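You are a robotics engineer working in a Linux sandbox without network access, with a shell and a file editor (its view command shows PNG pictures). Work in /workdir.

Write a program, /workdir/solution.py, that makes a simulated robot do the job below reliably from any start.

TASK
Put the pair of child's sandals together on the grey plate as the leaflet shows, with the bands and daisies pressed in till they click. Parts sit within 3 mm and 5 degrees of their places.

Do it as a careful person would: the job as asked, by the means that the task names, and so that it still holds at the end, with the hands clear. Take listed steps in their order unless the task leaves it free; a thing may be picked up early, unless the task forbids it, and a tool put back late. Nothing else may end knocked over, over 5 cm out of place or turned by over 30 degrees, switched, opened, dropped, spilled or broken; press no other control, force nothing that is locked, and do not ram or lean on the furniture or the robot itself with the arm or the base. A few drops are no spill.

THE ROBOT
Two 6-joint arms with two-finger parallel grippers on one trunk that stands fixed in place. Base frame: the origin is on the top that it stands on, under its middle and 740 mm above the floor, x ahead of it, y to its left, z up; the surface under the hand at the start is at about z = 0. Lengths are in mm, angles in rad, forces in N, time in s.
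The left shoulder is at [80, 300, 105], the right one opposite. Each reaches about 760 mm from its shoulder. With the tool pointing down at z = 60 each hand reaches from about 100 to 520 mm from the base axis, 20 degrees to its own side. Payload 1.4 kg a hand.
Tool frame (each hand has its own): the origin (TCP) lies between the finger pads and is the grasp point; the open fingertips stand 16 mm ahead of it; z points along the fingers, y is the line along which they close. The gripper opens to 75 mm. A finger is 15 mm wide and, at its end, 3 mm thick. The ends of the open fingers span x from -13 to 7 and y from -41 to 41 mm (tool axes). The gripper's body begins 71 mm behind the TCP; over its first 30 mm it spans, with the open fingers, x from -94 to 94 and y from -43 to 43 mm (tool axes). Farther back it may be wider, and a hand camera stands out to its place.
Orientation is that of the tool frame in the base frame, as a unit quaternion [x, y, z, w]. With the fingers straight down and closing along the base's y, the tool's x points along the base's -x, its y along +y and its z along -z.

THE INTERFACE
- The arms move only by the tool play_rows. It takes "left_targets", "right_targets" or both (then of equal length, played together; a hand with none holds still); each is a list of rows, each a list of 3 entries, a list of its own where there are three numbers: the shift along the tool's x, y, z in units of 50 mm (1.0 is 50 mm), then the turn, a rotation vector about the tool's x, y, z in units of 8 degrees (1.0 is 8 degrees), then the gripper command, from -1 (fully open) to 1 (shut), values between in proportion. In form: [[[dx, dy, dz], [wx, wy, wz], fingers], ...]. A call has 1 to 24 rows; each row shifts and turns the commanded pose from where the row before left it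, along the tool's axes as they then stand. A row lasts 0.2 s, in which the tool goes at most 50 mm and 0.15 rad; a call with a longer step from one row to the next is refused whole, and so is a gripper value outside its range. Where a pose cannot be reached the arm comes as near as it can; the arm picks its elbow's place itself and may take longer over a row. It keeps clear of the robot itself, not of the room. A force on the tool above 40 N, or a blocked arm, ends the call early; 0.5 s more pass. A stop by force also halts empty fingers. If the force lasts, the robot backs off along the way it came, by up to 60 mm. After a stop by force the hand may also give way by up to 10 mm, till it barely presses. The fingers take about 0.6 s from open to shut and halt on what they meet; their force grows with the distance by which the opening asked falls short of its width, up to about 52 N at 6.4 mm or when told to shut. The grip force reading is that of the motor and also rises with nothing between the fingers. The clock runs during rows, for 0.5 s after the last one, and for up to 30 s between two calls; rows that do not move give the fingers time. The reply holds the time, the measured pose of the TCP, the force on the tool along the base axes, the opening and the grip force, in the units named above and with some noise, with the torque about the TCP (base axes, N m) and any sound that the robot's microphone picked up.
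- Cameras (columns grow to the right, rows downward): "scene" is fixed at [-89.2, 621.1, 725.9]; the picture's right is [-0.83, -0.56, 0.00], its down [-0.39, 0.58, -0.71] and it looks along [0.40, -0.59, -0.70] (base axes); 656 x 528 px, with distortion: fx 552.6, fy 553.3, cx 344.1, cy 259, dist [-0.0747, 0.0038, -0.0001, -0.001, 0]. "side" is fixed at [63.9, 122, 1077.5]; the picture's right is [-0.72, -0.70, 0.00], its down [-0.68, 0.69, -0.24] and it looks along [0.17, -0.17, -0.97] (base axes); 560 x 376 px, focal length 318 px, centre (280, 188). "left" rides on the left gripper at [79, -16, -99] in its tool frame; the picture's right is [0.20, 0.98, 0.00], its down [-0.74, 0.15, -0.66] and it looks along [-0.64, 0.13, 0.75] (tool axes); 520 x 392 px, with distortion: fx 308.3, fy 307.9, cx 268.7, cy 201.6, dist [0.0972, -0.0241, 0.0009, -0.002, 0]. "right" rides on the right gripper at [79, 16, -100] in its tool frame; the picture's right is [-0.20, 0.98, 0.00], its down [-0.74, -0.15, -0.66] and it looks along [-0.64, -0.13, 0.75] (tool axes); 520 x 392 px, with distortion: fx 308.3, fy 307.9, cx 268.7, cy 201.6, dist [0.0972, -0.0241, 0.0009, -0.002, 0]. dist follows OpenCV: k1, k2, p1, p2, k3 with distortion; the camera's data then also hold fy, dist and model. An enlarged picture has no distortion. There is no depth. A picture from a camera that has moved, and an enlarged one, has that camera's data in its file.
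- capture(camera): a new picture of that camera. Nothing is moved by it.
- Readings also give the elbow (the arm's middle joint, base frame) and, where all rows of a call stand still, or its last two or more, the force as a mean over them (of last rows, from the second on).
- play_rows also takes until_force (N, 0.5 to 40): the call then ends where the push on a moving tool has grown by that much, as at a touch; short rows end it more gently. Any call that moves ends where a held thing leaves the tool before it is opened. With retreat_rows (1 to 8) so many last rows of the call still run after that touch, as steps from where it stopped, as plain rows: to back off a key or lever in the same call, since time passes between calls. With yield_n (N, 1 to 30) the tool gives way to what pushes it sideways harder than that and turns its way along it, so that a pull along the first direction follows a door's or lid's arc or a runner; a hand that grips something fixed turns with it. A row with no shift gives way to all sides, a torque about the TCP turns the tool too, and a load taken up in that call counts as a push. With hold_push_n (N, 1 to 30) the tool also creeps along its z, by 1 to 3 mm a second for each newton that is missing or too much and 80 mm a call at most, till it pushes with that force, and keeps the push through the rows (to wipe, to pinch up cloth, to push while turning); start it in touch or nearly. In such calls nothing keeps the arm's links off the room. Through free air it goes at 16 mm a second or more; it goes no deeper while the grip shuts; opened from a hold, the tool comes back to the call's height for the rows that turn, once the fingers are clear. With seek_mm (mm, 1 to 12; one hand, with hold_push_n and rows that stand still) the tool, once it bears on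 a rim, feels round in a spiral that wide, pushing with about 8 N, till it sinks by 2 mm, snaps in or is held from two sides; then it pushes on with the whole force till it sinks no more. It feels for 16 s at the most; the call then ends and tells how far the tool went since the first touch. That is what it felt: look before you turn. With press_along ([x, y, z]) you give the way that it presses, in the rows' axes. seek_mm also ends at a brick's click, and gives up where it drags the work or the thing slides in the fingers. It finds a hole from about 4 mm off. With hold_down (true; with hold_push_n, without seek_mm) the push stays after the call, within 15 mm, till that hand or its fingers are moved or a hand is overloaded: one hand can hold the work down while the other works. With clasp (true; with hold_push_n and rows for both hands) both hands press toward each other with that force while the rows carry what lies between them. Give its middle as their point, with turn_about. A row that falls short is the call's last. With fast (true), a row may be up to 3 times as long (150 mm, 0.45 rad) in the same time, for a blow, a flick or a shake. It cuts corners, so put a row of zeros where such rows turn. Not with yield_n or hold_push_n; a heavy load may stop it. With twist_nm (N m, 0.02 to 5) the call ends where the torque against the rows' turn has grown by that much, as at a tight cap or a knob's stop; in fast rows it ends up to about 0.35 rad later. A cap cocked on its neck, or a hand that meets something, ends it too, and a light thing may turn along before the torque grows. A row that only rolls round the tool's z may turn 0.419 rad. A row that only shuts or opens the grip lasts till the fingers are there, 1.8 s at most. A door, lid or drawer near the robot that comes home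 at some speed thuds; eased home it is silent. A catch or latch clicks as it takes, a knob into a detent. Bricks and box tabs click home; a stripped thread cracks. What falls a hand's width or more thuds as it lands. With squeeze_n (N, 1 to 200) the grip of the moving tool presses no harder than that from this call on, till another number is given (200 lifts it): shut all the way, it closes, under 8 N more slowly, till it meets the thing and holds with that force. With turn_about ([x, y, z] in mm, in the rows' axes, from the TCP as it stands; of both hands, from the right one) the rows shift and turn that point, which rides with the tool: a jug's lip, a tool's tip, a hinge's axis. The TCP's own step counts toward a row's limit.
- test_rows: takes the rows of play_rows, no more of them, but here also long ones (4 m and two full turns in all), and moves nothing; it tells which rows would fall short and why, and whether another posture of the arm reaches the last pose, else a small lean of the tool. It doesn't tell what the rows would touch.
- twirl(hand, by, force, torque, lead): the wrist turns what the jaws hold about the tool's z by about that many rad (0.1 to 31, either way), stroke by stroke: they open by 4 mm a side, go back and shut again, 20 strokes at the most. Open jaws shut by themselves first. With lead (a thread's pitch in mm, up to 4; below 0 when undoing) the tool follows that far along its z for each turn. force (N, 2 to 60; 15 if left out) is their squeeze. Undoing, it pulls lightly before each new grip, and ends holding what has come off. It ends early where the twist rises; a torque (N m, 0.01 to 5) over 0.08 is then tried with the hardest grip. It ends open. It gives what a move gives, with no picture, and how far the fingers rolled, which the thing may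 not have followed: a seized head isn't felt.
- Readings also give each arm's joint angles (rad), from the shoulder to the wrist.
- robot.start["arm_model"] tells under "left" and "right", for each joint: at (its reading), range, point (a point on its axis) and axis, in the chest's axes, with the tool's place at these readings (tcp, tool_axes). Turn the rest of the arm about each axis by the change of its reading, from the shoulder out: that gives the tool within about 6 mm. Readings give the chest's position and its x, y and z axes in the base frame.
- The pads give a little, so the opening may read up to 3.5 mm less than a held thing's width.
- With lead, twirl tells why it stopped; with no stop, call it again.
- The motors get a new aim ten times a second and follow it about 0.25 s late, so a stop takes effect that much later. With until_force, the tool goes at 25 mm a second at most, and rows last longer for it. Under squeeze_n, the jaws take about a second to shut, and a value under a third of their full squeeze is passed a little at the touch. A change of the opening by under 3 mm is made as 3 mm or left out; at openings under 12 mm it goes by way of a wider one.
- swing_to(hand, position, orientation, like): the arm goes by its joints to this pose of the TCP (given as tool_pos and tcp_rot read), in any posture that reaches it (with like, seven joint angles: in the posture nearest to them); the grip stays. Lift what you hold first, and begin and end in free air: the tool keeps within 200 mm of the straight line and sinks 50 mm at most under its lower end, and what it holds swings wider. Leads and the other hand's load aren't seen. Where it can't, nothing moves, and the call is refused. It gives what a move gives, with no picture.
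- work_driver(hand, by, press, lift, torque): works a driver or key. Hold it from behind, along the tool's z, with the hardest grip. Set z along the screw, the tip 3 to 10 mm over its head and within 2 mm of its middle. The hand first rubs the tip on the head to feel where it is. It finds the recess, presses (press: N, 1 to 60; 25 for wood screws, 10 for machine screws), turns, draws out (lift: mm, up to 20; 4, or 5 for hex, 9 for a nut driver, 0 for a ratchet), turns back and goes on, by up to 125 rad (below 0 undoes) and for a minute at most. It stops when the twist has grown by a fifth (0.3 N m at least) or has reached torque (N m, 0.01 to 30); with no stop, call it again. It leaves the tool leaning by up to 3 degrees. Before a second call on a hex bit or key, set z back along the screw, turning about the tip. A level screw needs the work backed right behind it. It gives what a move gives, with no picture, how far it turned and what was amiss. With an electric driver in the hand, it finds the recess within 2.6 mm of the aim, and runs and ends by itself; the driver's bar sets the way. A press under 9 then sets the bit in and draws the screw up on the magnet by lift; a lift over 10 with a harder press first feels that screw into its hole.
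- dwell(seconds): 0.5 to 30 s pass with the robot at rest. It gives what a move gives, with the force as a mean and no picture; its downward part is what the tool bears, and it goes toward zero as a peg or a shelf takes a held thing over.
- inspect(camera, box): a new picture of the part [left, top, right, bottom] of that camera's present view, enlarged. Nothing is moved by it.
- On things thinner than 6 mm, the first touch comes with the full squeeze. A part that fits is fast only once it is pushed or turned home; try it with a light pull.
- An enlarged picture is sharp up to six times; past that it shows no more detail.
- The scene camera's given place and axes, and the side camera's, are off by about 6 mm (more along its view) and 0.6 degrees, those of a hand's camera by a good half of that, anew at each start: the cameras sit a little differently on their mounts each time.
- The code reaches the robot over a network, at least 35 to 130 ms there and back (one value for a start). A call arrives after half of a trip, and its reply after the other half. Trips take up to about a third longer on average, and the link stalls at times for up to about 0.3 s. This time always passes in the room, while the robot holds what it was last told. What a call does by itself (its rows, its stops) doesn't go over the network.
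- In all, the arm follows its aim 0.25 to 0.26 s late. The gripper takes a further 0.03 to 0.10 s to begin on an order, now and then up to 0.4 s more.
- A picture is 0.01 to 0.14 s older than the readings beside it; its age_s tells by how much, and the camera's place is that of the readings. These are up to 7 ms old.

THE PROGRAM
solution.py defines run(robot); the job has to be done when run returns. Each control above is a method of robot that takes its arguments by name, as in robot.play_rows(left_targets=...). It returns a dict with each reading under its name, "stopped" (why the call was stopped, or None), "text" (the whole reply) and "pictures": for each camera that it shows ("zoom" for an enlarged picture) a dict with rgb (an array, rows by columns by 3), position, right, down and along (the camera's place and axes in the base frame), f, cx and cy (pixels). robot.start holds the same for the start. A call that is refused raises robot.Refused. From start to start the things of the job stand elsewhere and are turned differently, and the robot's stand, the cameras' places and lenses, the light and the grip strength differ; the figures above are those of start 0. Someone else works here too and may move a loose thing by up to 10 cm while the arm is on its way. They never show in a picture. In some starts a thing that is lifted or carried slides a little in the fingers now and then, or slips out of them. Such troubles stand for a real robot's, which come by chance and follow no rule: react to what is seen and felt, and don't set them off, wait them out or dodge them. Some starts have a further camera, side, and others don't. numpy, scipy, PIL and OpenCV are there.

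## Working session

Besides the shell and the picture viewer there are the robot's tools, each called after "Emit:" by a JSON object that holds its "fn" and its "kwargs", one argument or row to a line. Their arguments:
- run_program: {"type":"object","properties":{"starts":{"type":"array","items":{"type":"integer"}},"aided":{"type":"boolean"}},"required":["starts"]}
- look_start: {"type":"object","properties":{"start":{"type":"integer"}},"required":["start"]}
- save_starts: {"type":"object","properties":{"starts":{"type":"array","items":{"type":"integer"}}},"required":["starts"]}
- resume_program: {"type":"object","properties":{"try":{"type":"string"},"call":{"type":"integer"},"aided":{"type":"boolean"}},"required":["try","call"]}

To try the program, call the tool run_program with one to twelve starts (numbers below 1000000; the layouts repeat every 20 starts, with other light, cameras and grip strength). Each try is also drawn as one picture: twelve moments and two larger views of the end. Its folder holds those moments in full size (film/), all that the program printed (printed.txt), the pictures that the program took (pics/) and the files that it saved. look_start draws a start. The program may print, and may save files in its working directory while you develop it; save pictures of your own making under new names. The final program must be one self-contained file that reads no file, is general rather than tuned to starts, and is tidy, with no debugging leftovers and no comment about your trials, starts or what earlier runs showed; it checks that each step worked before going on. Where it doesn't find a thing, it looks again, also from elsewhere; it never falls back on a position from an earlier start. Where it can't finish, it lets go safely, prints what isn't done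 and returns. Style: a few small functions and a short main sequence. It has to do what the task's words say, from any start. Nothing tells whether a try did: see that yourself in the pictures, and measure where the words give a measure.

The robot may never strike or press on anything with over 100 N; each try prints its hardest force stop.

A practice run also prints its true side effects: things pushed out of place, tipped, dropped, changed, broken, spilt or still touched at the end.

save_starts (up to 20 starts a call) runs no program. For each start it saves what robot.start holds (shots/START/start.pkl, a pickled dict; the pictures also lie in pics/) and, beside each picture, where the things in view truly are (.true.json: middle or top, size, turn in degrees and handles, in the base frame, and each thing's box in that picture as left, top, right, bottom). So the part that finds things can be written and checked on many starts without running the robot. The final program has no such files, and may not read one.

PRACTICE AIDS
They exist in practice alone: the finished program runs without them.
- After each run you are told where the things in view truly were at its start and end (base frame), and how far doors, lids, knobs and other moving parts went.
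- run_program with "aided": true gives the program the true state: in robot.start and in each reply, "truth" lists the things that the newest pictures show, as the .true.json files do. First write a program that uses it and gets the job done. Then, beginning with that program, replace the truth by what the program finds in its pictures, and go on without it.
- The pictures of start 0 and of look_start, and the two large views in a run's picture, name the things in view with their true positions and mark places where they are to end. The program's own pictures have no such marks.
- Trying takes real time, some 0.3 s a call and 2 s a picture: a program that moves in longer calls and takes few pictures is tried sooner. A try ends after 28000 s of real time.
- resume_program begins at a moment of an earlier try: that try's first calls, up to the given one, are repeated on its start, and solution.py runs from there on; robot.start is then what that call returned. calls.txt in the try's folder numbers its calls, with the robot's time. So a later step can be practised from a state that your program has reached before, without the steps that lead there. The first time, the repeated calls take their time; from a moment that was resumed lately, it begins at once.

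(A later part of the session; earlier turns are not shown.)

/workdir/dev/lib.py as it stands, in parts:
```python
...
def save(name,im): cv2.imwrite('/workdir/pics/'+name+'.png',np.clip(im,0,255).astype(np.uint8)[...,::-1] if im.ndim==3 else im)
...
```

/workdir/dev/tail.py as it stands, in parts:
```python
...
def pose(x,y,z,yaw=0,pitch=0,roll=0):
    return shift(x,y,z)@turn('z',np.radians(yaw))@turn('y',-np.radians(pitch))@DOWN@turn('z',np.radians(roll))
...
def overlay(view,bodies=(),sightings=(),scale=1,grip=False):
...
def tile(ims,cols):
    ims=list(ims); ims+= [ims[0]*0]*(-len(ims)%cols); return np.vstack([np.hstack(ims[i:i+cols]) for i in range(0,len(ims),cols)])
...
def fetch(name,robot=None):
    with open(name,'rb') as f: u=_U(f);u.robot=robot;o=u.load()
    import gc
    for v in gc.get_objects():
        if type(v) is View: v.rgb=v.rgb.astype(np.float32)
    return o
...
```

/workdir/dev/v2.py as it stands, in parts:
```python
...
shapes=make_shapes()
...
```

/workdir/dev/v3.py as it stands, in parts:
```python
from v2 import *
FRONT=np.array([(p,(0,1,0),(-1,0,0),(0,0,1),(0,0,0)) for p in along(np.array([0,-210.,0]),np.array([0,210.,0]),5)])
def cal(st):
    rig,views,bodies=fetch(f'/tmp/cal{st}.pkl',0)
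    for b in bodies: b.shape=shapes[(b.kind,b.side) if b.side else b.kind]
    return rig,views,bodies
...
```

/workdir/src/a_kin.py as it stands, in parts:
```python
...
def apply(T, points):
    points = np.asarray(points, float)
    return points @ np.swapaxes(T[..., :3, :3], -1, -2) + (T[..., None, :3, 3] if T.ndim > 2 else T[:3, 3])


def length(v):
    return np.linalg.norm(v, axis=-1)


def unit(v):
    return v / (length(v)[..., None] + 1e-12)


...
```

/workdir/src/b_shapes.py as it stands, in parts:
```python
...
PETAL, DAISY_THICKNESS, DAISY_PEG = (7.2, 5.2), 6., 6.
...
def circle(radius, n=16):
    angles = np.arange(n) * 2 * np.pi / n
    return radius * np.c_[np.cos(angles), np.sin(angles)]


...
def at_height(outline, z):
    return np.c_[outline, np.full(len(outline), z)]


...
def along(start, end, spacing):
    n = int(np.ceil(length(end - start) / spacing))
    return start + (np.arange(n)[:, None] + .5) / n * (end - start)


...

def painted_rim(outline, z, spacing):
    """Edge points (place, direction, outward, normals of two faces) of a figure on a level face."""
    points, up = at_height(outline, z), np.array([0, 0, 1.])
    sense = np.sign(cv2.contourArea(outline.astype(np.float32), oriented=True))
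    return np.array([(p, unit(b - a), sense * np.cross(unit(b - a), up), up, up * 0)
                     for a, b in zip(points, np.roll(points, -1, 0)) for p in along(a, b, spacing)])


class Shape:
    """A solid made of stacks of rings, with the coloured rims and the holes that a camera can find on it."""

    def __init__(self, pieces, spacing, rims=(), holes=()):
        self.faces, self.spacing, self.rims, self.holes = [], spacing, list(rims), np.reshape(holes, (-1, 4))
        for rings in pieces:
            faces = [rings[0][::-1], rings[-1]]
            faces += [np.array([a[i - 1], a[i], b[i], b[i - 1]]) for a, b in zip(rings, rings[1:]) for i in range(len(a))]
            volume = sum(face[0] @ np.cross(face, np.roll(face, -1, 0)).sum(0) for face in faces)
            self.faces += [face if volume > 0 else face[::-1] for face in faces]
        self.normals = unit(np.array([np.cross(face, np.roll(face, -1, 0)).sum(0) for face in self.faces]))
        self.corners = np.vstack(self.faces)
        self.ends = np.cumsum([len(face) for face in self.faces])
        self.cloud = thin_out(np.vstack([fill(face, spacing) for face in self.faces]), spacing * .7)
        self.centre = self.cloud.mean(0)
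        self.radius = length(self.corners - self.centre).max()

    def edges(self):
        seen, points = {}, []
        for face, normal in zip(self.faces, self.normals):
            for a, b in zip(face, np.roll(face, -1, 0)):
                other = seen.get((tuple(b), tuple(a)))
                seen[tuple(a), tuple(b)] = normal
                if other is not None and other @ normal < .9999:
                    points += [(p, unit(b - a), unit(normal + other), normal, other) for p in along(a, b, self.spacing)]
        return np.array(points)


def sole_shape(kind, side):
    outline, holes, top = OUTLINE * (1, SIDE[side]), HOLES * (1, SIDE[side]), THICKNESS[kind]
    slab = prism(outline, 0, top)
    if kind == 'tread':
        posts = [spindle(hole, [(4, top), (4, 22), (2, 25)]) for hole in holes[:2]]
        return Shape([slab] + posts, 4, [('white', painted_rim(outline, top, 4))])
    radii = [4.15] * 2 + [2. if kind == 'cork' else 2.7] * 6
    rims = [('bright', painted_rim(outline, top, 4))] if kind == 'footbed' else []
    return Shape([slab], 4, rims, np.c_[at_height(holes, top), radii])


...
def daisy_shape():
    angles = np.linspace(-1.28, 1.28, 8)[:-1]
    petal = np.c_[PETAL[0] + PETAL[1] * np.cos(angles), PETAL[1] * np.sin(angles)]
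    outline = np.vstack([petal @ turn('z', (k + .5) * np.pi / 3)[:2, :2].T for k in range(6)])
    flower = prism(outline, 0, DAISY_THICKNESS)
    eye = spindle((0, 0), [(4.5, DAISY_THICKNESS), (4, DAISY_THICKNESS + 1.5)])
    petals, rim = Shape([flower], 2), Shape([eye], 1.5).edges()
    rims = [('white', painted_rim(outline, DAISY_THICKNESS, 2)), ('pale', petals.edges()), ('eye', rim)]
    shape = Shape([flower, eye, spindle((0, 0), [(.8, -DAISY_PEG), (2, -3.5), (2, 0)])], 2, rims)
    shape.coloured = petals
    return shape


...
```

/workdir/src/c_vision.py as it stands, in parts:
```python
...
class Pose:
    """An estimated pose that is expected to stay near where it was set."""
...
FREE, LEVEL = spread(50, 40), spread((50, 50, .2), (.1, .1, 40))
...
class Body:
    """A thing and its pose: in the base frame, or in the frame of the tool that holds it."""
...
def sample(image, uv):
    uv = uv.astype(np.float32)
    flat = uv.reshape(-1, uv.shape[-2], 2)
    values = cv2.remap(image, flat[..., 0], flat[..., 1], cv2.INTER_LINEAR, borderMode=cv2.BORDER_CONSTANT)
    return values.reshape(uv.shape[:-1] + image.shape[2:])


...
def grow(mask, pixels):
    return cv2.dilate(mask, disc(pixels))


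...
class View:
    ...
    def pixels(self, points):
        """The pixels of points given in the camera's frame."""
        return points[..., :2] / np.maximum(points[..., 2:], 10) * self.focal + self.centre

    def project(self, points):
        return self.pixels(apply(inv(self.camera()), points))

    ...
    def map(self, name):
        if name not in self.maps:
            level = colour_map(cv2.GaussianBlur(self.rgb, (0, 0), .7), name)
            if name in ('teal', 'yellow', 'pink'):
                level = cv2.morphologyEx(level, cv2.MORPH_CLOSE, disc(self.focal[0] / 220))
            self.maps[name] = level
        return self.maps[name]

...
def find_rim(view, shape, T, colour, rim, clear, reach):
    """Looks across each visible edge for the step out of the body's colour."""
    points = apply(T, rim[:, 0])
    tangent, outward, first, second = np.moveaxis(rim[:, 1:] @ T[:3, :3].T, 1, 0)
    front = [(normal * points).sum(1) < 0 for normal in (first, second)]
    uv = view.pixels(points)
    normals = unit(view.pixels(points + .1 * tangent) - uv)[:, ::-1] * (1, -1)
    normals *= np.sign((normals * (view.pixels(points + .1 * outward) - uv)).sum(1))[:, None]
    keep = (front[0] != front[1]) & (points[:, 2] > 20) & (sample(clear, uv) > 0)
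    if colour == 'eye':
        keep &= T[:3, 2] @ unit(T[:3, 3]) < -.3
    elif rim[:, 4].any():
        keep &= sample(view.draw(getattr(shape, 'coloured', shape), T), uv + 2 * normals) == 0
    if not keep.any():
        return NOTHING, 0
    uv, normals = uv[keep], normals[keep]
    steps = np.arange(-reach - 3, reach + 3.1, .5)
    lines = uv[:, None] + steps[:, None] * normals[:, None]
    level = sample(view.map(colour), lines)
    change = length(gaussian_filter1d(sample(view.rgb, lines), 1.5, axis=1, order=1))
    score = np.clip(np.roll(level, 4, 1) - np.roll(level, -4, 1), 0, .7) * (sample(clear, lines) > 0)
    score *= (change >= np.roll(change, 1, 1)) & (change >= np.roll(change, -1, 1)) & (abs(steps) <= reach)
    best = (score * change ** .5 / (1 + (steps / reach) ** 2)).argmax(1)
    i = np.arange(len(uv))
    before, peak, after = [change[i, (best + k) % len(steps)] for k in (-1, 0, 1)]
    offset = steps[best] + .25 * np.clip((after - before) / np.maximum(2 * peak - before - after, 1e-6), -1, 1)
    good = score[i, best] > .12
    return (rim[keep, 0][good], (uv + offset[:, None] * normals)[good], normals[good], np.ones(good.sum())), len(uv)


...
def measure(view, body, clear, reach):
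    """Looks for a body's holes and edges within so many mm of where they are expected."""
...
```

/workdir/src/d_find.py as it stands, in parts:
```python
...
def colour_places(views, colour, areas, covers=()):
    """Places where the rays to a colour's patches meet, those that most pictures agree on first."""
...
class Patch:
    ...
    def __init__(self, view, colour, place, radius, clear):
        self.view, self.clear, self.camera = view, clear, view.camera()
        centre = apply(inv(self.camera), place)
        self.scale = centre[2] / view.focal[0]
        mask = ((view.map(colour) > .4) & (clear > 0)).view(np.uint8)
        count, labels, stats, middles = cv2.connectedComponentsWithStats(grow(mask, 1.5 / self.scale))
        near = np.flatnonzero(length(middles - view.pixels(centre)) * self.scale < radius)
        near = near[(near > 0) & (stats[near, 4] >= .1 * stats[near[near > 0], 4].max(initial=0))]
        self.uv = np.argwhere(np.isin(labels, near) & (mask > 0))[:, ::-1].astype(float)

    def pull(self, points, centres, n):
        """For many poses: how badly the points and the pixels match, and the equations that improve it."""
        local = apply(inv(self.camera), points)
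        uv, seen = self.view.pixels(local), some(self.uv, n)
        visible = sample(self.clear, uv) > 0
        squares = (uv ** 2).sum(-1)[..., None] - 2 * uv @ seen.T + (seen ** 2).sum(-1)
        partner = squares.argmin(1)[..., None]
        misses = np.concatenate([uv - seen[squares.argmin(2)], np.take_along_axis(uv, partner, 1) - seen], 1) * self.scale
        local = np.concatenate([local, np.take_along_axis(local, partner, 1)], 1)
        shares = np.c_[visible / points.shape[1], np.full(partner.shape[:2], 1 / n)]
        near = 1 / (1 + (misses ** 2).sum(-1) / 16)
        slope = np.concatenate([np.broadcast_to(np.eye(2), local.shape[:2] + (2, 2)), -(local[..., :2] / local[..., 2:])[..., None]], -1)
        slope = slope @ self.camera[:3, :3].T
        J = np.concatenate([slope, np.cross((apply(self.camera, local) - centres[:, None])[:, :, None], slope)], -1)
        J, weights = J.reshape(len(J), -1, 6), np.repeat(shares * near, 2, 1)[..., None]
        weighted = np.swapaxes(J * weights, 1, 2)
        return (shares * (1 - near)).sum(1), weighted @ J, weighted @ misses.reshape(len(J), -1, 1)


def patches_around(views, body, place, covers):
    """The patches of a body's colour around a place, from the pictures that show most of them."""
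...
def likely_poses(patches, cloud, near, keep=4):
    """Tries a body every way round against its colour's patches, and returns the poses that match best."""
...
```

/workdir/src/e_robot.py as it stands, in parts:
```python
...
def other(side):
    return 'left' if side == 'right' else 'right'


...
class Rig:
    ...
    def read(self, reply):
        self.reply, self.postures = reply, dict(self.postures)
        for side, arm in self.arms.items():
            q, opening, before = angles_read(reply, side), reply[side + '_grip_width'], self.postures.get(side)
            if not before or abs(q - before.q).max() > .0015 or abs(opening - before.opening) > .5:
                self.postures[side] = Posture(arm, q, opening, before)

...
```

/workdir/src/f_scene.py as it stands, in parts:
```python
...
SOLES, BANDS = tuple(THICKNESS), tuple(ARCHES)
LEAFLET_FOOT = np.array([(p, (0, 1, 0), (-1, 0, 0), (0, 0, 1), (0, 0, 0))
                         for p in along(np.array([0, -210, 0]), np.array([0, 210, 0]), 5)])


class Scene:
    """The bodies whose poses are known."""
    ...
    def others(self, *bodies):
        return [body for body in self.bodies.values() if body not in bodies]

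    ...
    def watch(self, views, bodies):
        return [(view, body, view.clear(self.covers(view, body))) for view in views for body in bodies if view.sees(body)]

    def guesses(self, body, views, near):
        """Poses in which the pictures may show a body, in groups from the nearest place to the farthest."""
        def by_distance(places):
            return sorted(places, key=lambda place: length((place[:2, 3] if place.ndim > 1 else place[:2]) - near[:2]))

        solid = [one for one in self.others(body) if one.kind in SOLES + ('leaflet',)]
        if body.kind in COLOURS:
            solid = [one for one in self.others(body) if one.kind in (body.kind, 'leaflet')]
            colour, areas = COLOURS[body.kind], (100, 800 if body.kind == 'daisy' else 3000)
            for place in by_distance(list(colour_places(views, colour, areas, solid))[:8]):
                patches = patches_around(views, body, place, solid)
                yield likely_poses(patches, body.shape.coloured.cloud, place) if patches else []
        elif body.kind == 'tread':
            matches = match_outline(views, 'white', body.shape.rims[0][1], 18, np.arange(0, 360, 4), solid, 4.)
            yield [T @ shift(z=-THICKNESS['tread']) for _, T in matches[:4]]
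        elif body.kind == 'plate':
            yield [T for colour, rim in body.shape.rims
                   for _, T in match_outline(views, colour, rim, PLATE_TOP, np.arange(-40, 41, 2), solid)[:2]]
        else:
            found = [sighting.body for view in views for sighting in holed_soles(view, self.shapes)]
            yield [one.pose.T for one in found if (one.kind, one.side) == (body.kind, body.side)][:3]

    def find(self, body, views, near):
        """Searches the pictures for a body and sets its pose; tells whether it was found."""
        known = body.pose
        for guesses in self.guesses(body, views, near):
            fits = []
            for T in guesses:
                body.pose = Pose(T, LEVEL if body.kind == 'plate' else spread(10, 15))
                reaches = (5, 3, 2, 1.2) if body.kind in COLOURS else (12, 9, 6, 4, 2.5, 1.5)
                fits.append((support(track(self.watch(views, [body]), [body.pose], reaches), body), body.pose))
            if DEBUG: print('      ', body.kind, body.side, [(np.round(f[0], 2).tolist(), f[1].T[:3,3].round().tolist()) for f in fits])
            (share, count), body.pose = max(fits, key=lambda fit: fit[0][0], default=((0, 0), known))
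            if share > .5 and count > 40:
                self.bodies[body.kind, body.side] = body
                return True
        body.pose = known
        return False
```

```bash
cd /workdir; python - <<'E'
p='/workdir/src/d_find.py';s=open(p).read()
old=s[s.index("        mask = ((view.map(colour) > .4)"):s.index("    def pull(")]
new='''        around = cv2.circle(0 * clear, view.pixels(centre).astype(int), int(1.6 * radius / self.scale), 1, -1)
        mask = ((view.map(colour) > .45) & (clear > 0)).view(np.uint8) & around
        _, labels, stats, middles = cv2.connectedComponentsWithStats(grow(mask, 1 / self.scale))
        near = 1 + np.flatnonzero(length(middles[1:] - view.pixels(centre)) * self.scale < 1.1 * radius)
        near = near[stats[near, 4] >= .1 * stats[near, 4].max(initial=0)]
        self.uv = np.argwhere(np.isin(labels, near) & (mask > 0))[:, ::-1].astype(float)

'''
s=s.replace(old,new)
open(p,'w').write(s)
p='/workdir/src/f_scene.py';s=open(p).read()
s=s.replace("key=lambda fit: fit[0][0]","key=lambda fit: np.prod(fit[0])")
open(p,'w').write(s)
E
cd dev; (OMP_NUM_THREADS=1 python v4.py 0 1 2 4 5 7 9 10 12 14 > /tmp/a.txt 2>&1 &  OMP_NUM_THREADS=1 python v4.py 16 17 3 8 11 13 15 18 19 > /tmp/b.txt 2>&1; wait); cat /tmp/a.txt /tmp/b.txt
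```

```text
0 16 tr 0.97 1/-0 | tr 0.86 1/0 | in 0.82 2/-0 | in 0.67 2/-1 | mi 0.74 1/1 | mi 0.79 1/1 | to 0.68 2/2 | to 0.79 1/-2 | da 0.86 1/2 | da 0.89 1/3
1 16 tr 0.93 2/1 | tr 0.92 2/0 | in 0.74 4/0 | in 0.79 4/-0 | mi 0.89 2/0 | mi 0.87 2/1 | to 0.80 4/0 | to 0.79 3/1 | da 0.92 2/4 | da 0.89 2/2
2 16 tr 0.98 2/0 | tr 0.95 2/1 | in 0.71 1/1 | in 0.68 2/0 | mi 0.77 2/-0 | mi 0.86 2/1 | to 0.89 1/1 | to 0.86 2/0 | da 0.93 1/3 | da 0.85 1/2
4 26 tr 0.87 1/1 | tr 0.91 1/-0 | in 0.58 3/0 | in 0.82 2/0 | mi 0.89 2/1 | mi --- | to 0.80 2/0 | to 0.80 2/2 | da 0.87 2/3 | da 0.88 3/2
5 18 tr 0.91 1/1 | tr 0.93 1/-0 | in 0.77 1/-1 | in 0.84 2/0 | mi 0.82 2/1 | mi 0.93 1/0 | to 0.74 2/1 | to 0.79 2/-0 | da 0.95 1/3 | da 0.94 2/2
7 18 tr 0.91 2/1 | tr 0.92 1/0 | in 0.76 2/-0 | in 0.86 1/0 | mi 0.86 2/-1 | mi 0.90 1/0 | to 0.86 3/1 | to 0.88 1/1 | da 0.91 2/2 | da 0.90 1/2
9 17 tr 0.91 2/0 | tr 0.95 2/0 | in 0.76 3/-1 | in 0.72 3/0 | mi 0.90 2/0 | mi 0.92 2/1 | to 0.82 2/1 | to 0.84 2/1 | da 0.72 2/-2 | da 0.88 2/2
10 19 tr 0.97 1/-0 | tr 0.94 2/0 | in 0.85 3/-0 | in 0.75 3/-0 | mi 0.90 1/0 | mi 0.91 2/1 | to 0.90 2/0 | to 0.88 3/1 | da 0.94 1/3 | da 0.76 1/-1
12 19 tr 0.96 1/0 | tr 0.98 2/0 | in 0.81 3/-0 | in 0.78 4/0 | mi 0.89 2/1 | mi 0.85 2/0 | to 0.91 2/0 | to 0.88 2/0 | da 0.95 2/2 | da 0.92 2/3
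14 17 tr 0.86 4/-6 | tr 0.98 2/0 | in 0.82 1/1 | in 0.73 1/-0 | mi 0.91 1/-1 | mi 0.85 1/0 | to 0.88 1/-0 | to 0.79 1/0 | da 0.92 1/3 | da 0.85 1/2
16 16 tr 0.85 2/1 | tr 0.93 1/-0 | in 0.75 2/-0 | in 0.83 2/0 | mi 0.72 1/0 | mi 0.87 1/0 | to 0.82 1/1 | to 0.91 2/-0 | da 0.91 1/4 | da 0.93 1/2
17 17 tr 0.98 1/0 | tr 0.99 2/0 | in 0.80 1/1 | in 0.80 2/-0 | mi 0.92 1/1 | mi 0.92 1/0 | to 0.72 0/1 | to 0.78 1/2 | da 0.95 1/2 | da 0.94 1/-1
3 16 tr 0.93 2/0 | tr 0.96 2/-0 | in 0.72 3/0 | in 0.86 4/-0 | mi 0.86 2/0 | mi 0.90 2/1 | to 0.88 2/-0 | to 0.90 3/1 | da 0.93 2/2 | da 0.91 3/2
8 18 tr 0.95 2/0 | tr 0.83 5/5 | in 0.67 3/0 | in 0.76 2/-1 | mi 0.82 2/-0 | mi 0.69 3/7 | to 0.81 3/0 | to 0.85 2/1 | da 0.90 1/3 | da 0.90 1/3
11 17 tr 0.94 1/0 | tr 0.84 4/-5 | in 0.74 2/0 | in 0.66 2/0 | mi 0.75 2/0 | mi 0.86 1/0 | to 0.92 1/0 | to 0.71 1/1 | da 0.94 1/-1 | da 0.90 1/2
13 19 tr 0.97 2/0 | tr 0.98 2/0 | in 0.79 2/1 | in 0.70 2/0 | mi 0.87 2/1 | mi 0.88 2/1 | to 0.89 2/1 | to 0.81 2/-0 | da 0.93 2/3 | da 0.91 1/2
15 18 tr 0.98 2/0 | tr 0.97 3/0 | in 0.83 5/-2 | in 0.79 3/-0 | mi 0.91 2/0 | mi 0.94 2/1 | to 0.92 4/1 | to 0.85 3/0 | da 0.75 3/0 | da 0.92 4/2
18 17 tr 0.93 2/1 | tr 0.74 5/6 | in 0.64 1/1 | in 0.76 2/3 | mi 0.85 1/2 | mi 0.84 1/0 | to 0.81 0/2 | to 0.86 1/0 | da 0.86 1/4 | da 0.91 1/3
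19 18 tr 0.86 1/1 | tr 0.80 2/2 | in 0.65 2/2 | in 0.72 2/2 | mi 0.83 0/1 | mi 0.84 0/1 | to 0.81 1/-0 | to 0.82 1/1 | da 0.89 1/3 | da 0.91 1/3
```

```bash
cd /workdir/dev; cat > v5.py <<'E'
from v4 import *
ims=[]
def crop(v,b,S,r=100,scale=2):
    im=overlay(v,[b],[s for s in S if s.body is b],scale);c=(v.project(apply(b.pose.T,b.shape.centre))*scale).astype(int)
    im=cv2.copyMakeBorder(im,*[r*scale]*4,0);c=np.clip(c,0,np.array(im.shape[1::-1])-2*r*scale);return im[c[1]:c[1]+2*r*scale,c[0]:c[0]+2*r*scale]
if __name__=='__main__':
  for st,key in ((14,('tread','left')),(18,('tread','right'))):
    rig,views,bodies=cal(st);B=fetch(f'/tmp/sc{st}.pkl');sc=Scene(shapes,B.values());b=B[key]
    S=[measure(*w,1.5) for w in sc.watch(views,[b])];S.sort(key=lambda s:-s.expected)
    ims+=[crop(s.view,b,S) for s in S[:4]]
  save('m',tile(ims,4))
E
python v5.py; python v4.py 4 | grep -E "middle right" | cut -c1-250
```

```text
       middle right [([0.44, 683.0], [445.0, 149.0, 32.0]), ([0.4, 598.0], [443.0, 150.0, 34.0]), ([0.42, 637.0], [444.0, 150.0, 34.0]), ([0.44, 683.0], [445.0, 149.0, 33.0])]
       middle right [([0.4, 591.0], [443.0, 150.0, 34.0]), ([0.45, 688.0], [445.0, 149.0, 32.0]), ([0.42, 640.0], [444.0, 150.0, 34.0]), ([0.44, 689.0], [444.0, 149.0, 32.0])]
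       middle right [([0.4, 598.0], [443.0, 150.0, 34.0]), ([0.44, 683.0], [445.0, 149.0, 32.0]), ([0.42, 643.0], [444.0, 150.0, 33.0]), ([0.43, 675.0], [446.0, 149.0, 31.0])]
```

View /workdir/pics/m.png

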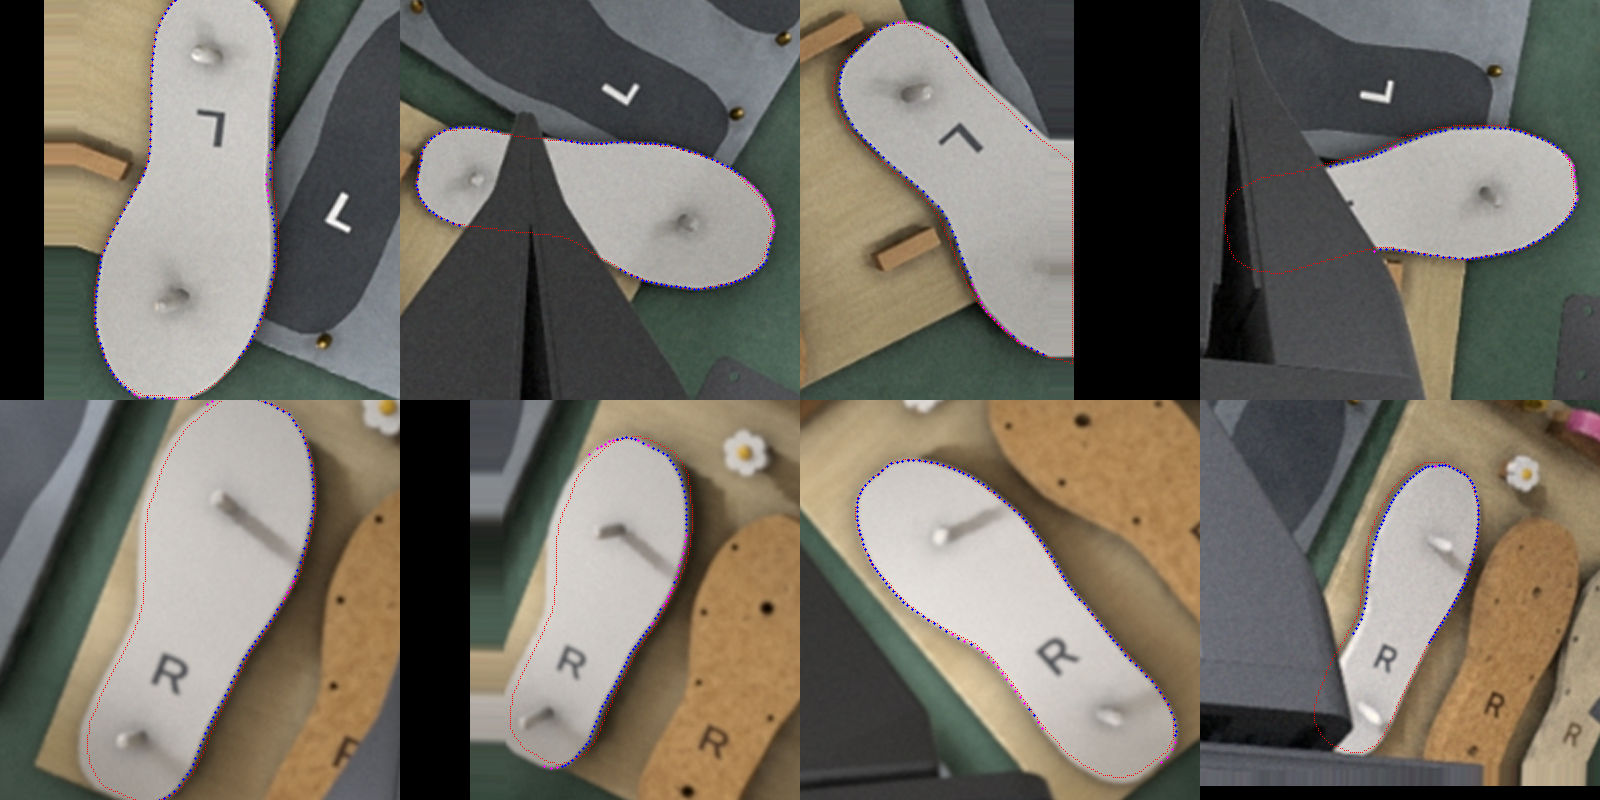

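```bash
cd /workdir; python - <<'E'
p='/workdir/src/b_shapes.py';s=open(p).read()
old=s[s.index("def painted_rim"):s.index("class Shape:")]
new='''def painted_rim(outline, z, spacing):
    """Edge points of a figure on a level face: place, direction, outward, two faces' normals, way to a twin edge."""
    points, up = at_height(outline, z), np.array([0, 0, 1.])
    sense = np.sign(cv2.contourArea(outline.astype(np.float32), oriented=True))
    return np.array([(p, unit(b - a), sense * np.cross(unit(b - a), up), up, up * 0, up * 0)
                     for a, b in zip(points, np.roll(points, -1, 0)) for p in along(a, b, spacing)])


def slab_rim(outline, thickness, spacing):
    """The upper and the lower edge of a slab, which can be mistaken for each other."""
    upper, lower = painted_rim(outline, thickness, spacing), painted_rim(outline, 0, spacing)
    upper[:, 5, 2], lower[:, 5, 2], lower[:, 3] = -thickness, thickness, lower[:, 2]
    return np.vstack([upper, lower])


'''
s=s.replace(old,new)
s=s.replace("points += [(p, unit(b - a), unit(normal + other), normal, other) for p in along(a, b, self.spacing)]","points += [(p, unit(b - a), unit(normal + other), normal, other, p * 0)\n                               for p in along(a, b, self.spacing)]")
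s=s.replace("[('white', painted_rim(outline, top, 4))])","[('white', slab_rim(outline, top, 4))])")
s=s.replace("[('bright', painted_rim(outline, top, 4))]","[('bright', slab_rim(outline, top, 4))]")
s=s.replace("rims = [('white', painted_rim(outline, DAISY_THICKNESS, 2)), ('pale'","rims = [('white', slab_rim(outline, DAISY_THICKNESS, 2)), ('pale'")
open(p,'w').write(s)
p='/workdir/src/c_vision.py';s=open(p).read()
s=s.replace("tangent, outward, first, second = np.moveaxis","tangent, outward, first, second, twin = np.moveaxis")
s=s.replace('''(sample(clear, uv) > 0)
    if colour == 'eye':''','''(sample(clear, uv) > 0)
    apart = abs((normals * (view.pixels(points + twin) - uv)).sum(1)) * ((outward * points).sum(1) < 0)
    keep &= (apart < reach / 3) | (apart > 1.2 * reach)
    if colour == 'eye':''')
open(p,'w').write(s)
p='/workdir/src/f_scene.py';s=open(p).read()
s=s.replace('''LEAFLET_FOOT = np.array([(p, (0, 1, 0), (-1, 0, 0), (0, 0, 1), (0, 0, 0))
                         for p in along(np.array([0, -210, 0]), np.array([0, 210, 0]), 5)])
''','')
open(p,'w').write(s)
E
cd dev; sed -i 's/(0,0,1),(0,0,0)) for p/(0,0,1),(0,0,0),(0,0,0)) for p/' v3.py; cat > v6.py <<'E'
from v5 import *
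rig,views,bodies=cal(4);B=fetch(f'/tmp/sc4.pkl');sc=Scene(shapes,bodies+[B['leaflet',None]])
b=Body('middle','left',shapes['middle','left'],np.eye(4))
solid=[B['leaflet',None]]
P=list(colour_places(views,'yellow',(100,3000),solid));print(np.array(P))
for place in P:
  if place[1]<0 or place[1]>200: continue
  pat=patches_around(views,b,place,solid)
  b.pose=Pose(likely_poses(pat,b.shape.coloured.cloud,place)[0],FREE)
  for p in pat:
    ims.append(crop(p.view,b,[],45,3));keep=p.view.rgb.copy();p.view.rgb[:]=p.view.map('yellow')[...,None]*255;p.view.rgb[p.uv[:,1].astype(int),p.uv[:,0].astype(int),2]=0;ims.append(crop(p.view,b,[],45,3));p.view.rgb=keep
  break
save('m',tile(ims,4))
E
python v6.py
```

```text
[[ 465.76  142.23   10.02]
 [ 459.76 -199.64   25.08]
 [ 448.51  178.26   32.27]
 [ 453.53 -228.38   33.11]
 [ 448.95  117.83   27.46]]
```

View /workdir/pics/m.png

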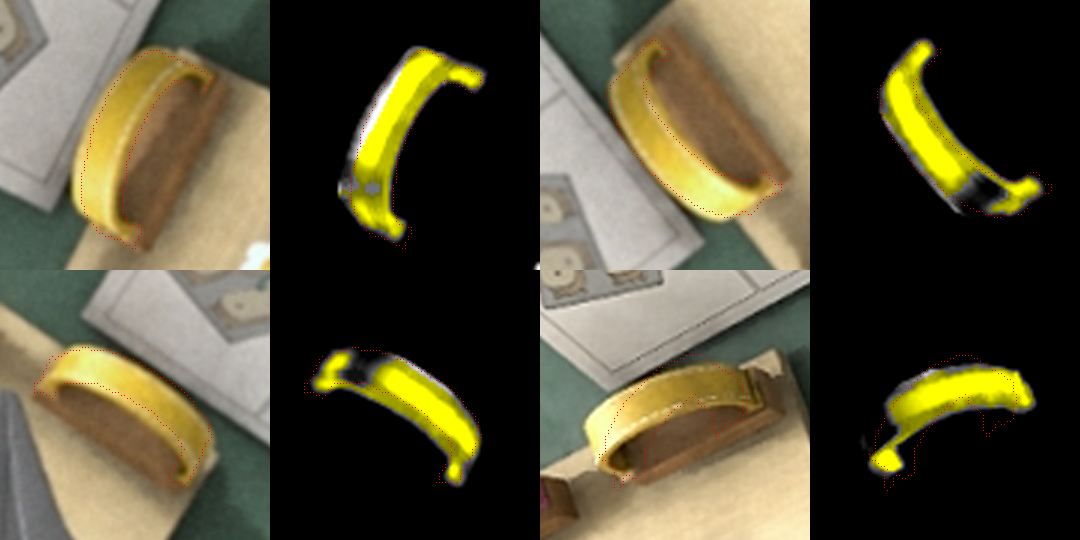

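```bash
cd /workdir; python - <<'E'
p='/workdir/src/f_scene.py';s=open(p).read()
s=s.replace("patches = patches_around(views, body, place, solid)","patches = patches_around(views, body, place, self.others(body))") if False else s
s=s.replace('''            solid = [one for one in self.others(body) if one.kind in (body.kind, 'leaflet')]
''','''            alike = [one for one in self.others(body) if one.kind == body.kind]
''').replace("colour_places(views, colour, areas, solid)","colour_places(views, colour, areas, alike + [self.bodies['leaflet', None]])").replace("patches_around(views, body, place, solid)","patches_around(views, body, place, alike)")
open(p,'w').write(s)
E
cd dev; (OMP_NUM_THREADS=1 python v4.py 0 1 2 4 5 7 9 10 12 14 > /tmp/a.txt 2>&1 &  OMP_NUM_THREADS=1 python v4.py 16 17 3 8 11 13 15 18 19 > /tmp/b.txt 2>&1; wait); cat /tmp/a.txt /tmp/b.txt
```

```text
0 15 tr 0.94 1/-0 | tr 0.91 1/0 | in 0.82 2/-0 | in 0.67 2/-1 | mi 0.74 1/1 | mi 0.79 1/1 | to 0.68 2/2 | to 0.79 1/-2 | da 0.85 1/2 | da 0.89 1/3
1 15 tr 0.90 2/0 | tr 0.91 2/0 | in 0.74 4/0 | in 0.79 4/-0 | mi 0.89 2/0 | mi 0.88 2/2 | to 0.80 4/0 | to 0.79 3/1 | da 0.92 2/3 | da 0.91 2/2
2 17 tr 0.92 1/0 | tr 0.99 1/0 | in 0.71 1/1 | in 0.68 2/0 | mi 0.77 2/-0 | mi 0.86 2/1 | to 0.89 1/1 | to 0.86 2/0 | da 0.94 1/2 | da 0.84 1/2
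4 18 tr 0.95 1/-1 | tr 0.98 1/-0 | in 0.58 3/0 | in 0.82 2/0 | mi 0.81 2/0 | mi 0.89 2/0 | to 0.80 2/0 | to 0.80 2/2 | da 0.86 2/3 | da 0.88 3/2
5 19 tr 0.97 1/1 | tr 0.95 1/-0 | in 0.77 1/-1 | in 0.84 2/0 | mi 0.88 1/0 | mi 0.92 1/0 | to 0.74 2/1 | to 0.79 2/-0 | da 0.95 1/2 | da 0.94 2/1
7 19 tr 0.94 2/0 | tr 1.00 1/0 | in 0.76 2/-0 | in 0.86 1/0 | mi 0.86 2/-1 | mi 0.90 1/0 | to 0.86 3/1 | to 0.88 1/1 | da 0.89 2/2 | da 0.88 1/2
9 16 tr 0.96 2/0 | tr 0.97 2/1 | in 0.76 3/-1 | in 0.72 3/0 | mi 0.90 2/0 | mi 0.92 2/1 | to 0.82 2/1 | to 0.84 2/1 | da 0.70 2/0 | da 0.88 2/1
10 21 tr 0.98 1/-0 | tr 0.96 2/0 | in 0.85 3/-0 | in 0.75 3/-0 | mi 0.90 1/0 | mi 0.91 2/1 | to 0.90 2/0 | to 0.88 3/1 | da 0.95 1/2 | da 0.78 1/-1
12 23 tr 0.98 1/-0 | tr 0.98 2/0 | in 0.81 3/-0 | in 0.78 4/0 | mi 0.90 2/0 | mi 0.85 2/0 | to 0.91 2/0 | to 0.88 2/0 | da 0.95 2/2 | da 0.92 2/2
14 18 tr 0.95 1/-0 | tr 0.96 2/1 | in 0.82 1/1 | in 0.73 1/-0 | mi 0.91 1/-1 | mi 0.84 1/0 | to 0.88 1/-0 | to 0.79 1/0 | da 0.92 1/2 | da 0.84 1/1
16 16 tr 0.95 1/0 | tr 1.00 1/1 | in 0.75 2/-0 | in 0.83 2/0 | mi 0.71 1/-0 | mi 0.86 1/1 | to 0.82 1/1 | to 0.91 2/-0 | da 0.91 1/3 | da 0.95 1/1
17 15 tr 0.98 1/0 | tr 0.99 1/0 | in 0.80 1/1 | in 0.80 2/-0 | mi 0.92 1/1 | mi 0.92 1/0 | to 0.72 0/1 | to 0.78 1/2 | da 0.94 1/2 | da 0.93 1/-1
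3 16 tr 0.94 2/0 | tr 0.99 2/-0 | in 0.72 3/0 | in 0.86 4/-0 | mi 0.86 2/0 | mi 0.90 2/1 | to 0.88 2/-0 | to 0.90 3/1 | da 0.92 2/2 | da 0.90 3/1
8 18 tr 0.95 2/0 | tr 0.85 1/0 | in 0.67 3/0 | in 0.76 2/-1 | mi 0.82 2/-0 | mi 0.79 1/1 | to 0.81 3/0 | to 0.85 2/1 | da 0.89 1/3 | da 0.89 1/2
11 18 tr 0.98 1/0 | tr 0.99 1/-0 | in 0.74 2/0 | in 0.66 2/0 | mi 0.75 2/0 | mi 0.86 1/-0 | to 0.92 1/0 | to 0.71 1/1 | da 0.95 1/-1 | da 0.90 1/2
13 18 tr 0.92 1/0 | tr 0.93 2/0 | in 0.79 2/1 | in 0.70 2/0 | mi 0.87 2/1 | mi 0.88 2/1 | to 0.89 2/1 | to 0.81 2/-0 | da 0.92 2/2 | da 0.90 1/2
15 19 tr 0.99 2/0 | tr 0.99 3/0 | in 0.83 5/-2 | in 0.79 3/-0 | mi 0.91 2/0 | mi 0.94 2/1 | to 0.92 4/1 | to 0.85 3/0 | da 0.79 3/0 | da 0.92 4/2
18 21 tr 0.93 1/0 | tr 0.82 1/0 | in 0.64 1/1 | in 0.76 2/3 | mi 0.85 1/1 | mi 0.83 1/0 | to 0.81 0/2 | to 0.86 1/0 | da 0.86 1/4 | da 0.93 1/3
19 22 tr 0.91 1/0 | tr 0.87 1/0 | in 0.65 2/2 | in 0.72 2/2 | mi 0.83 0/1 | mi 0.84 0/1 | to 0.81 1/-0 | to 0.82 1/1 | da 0.89 1/3 | da 0.91 1/2
```

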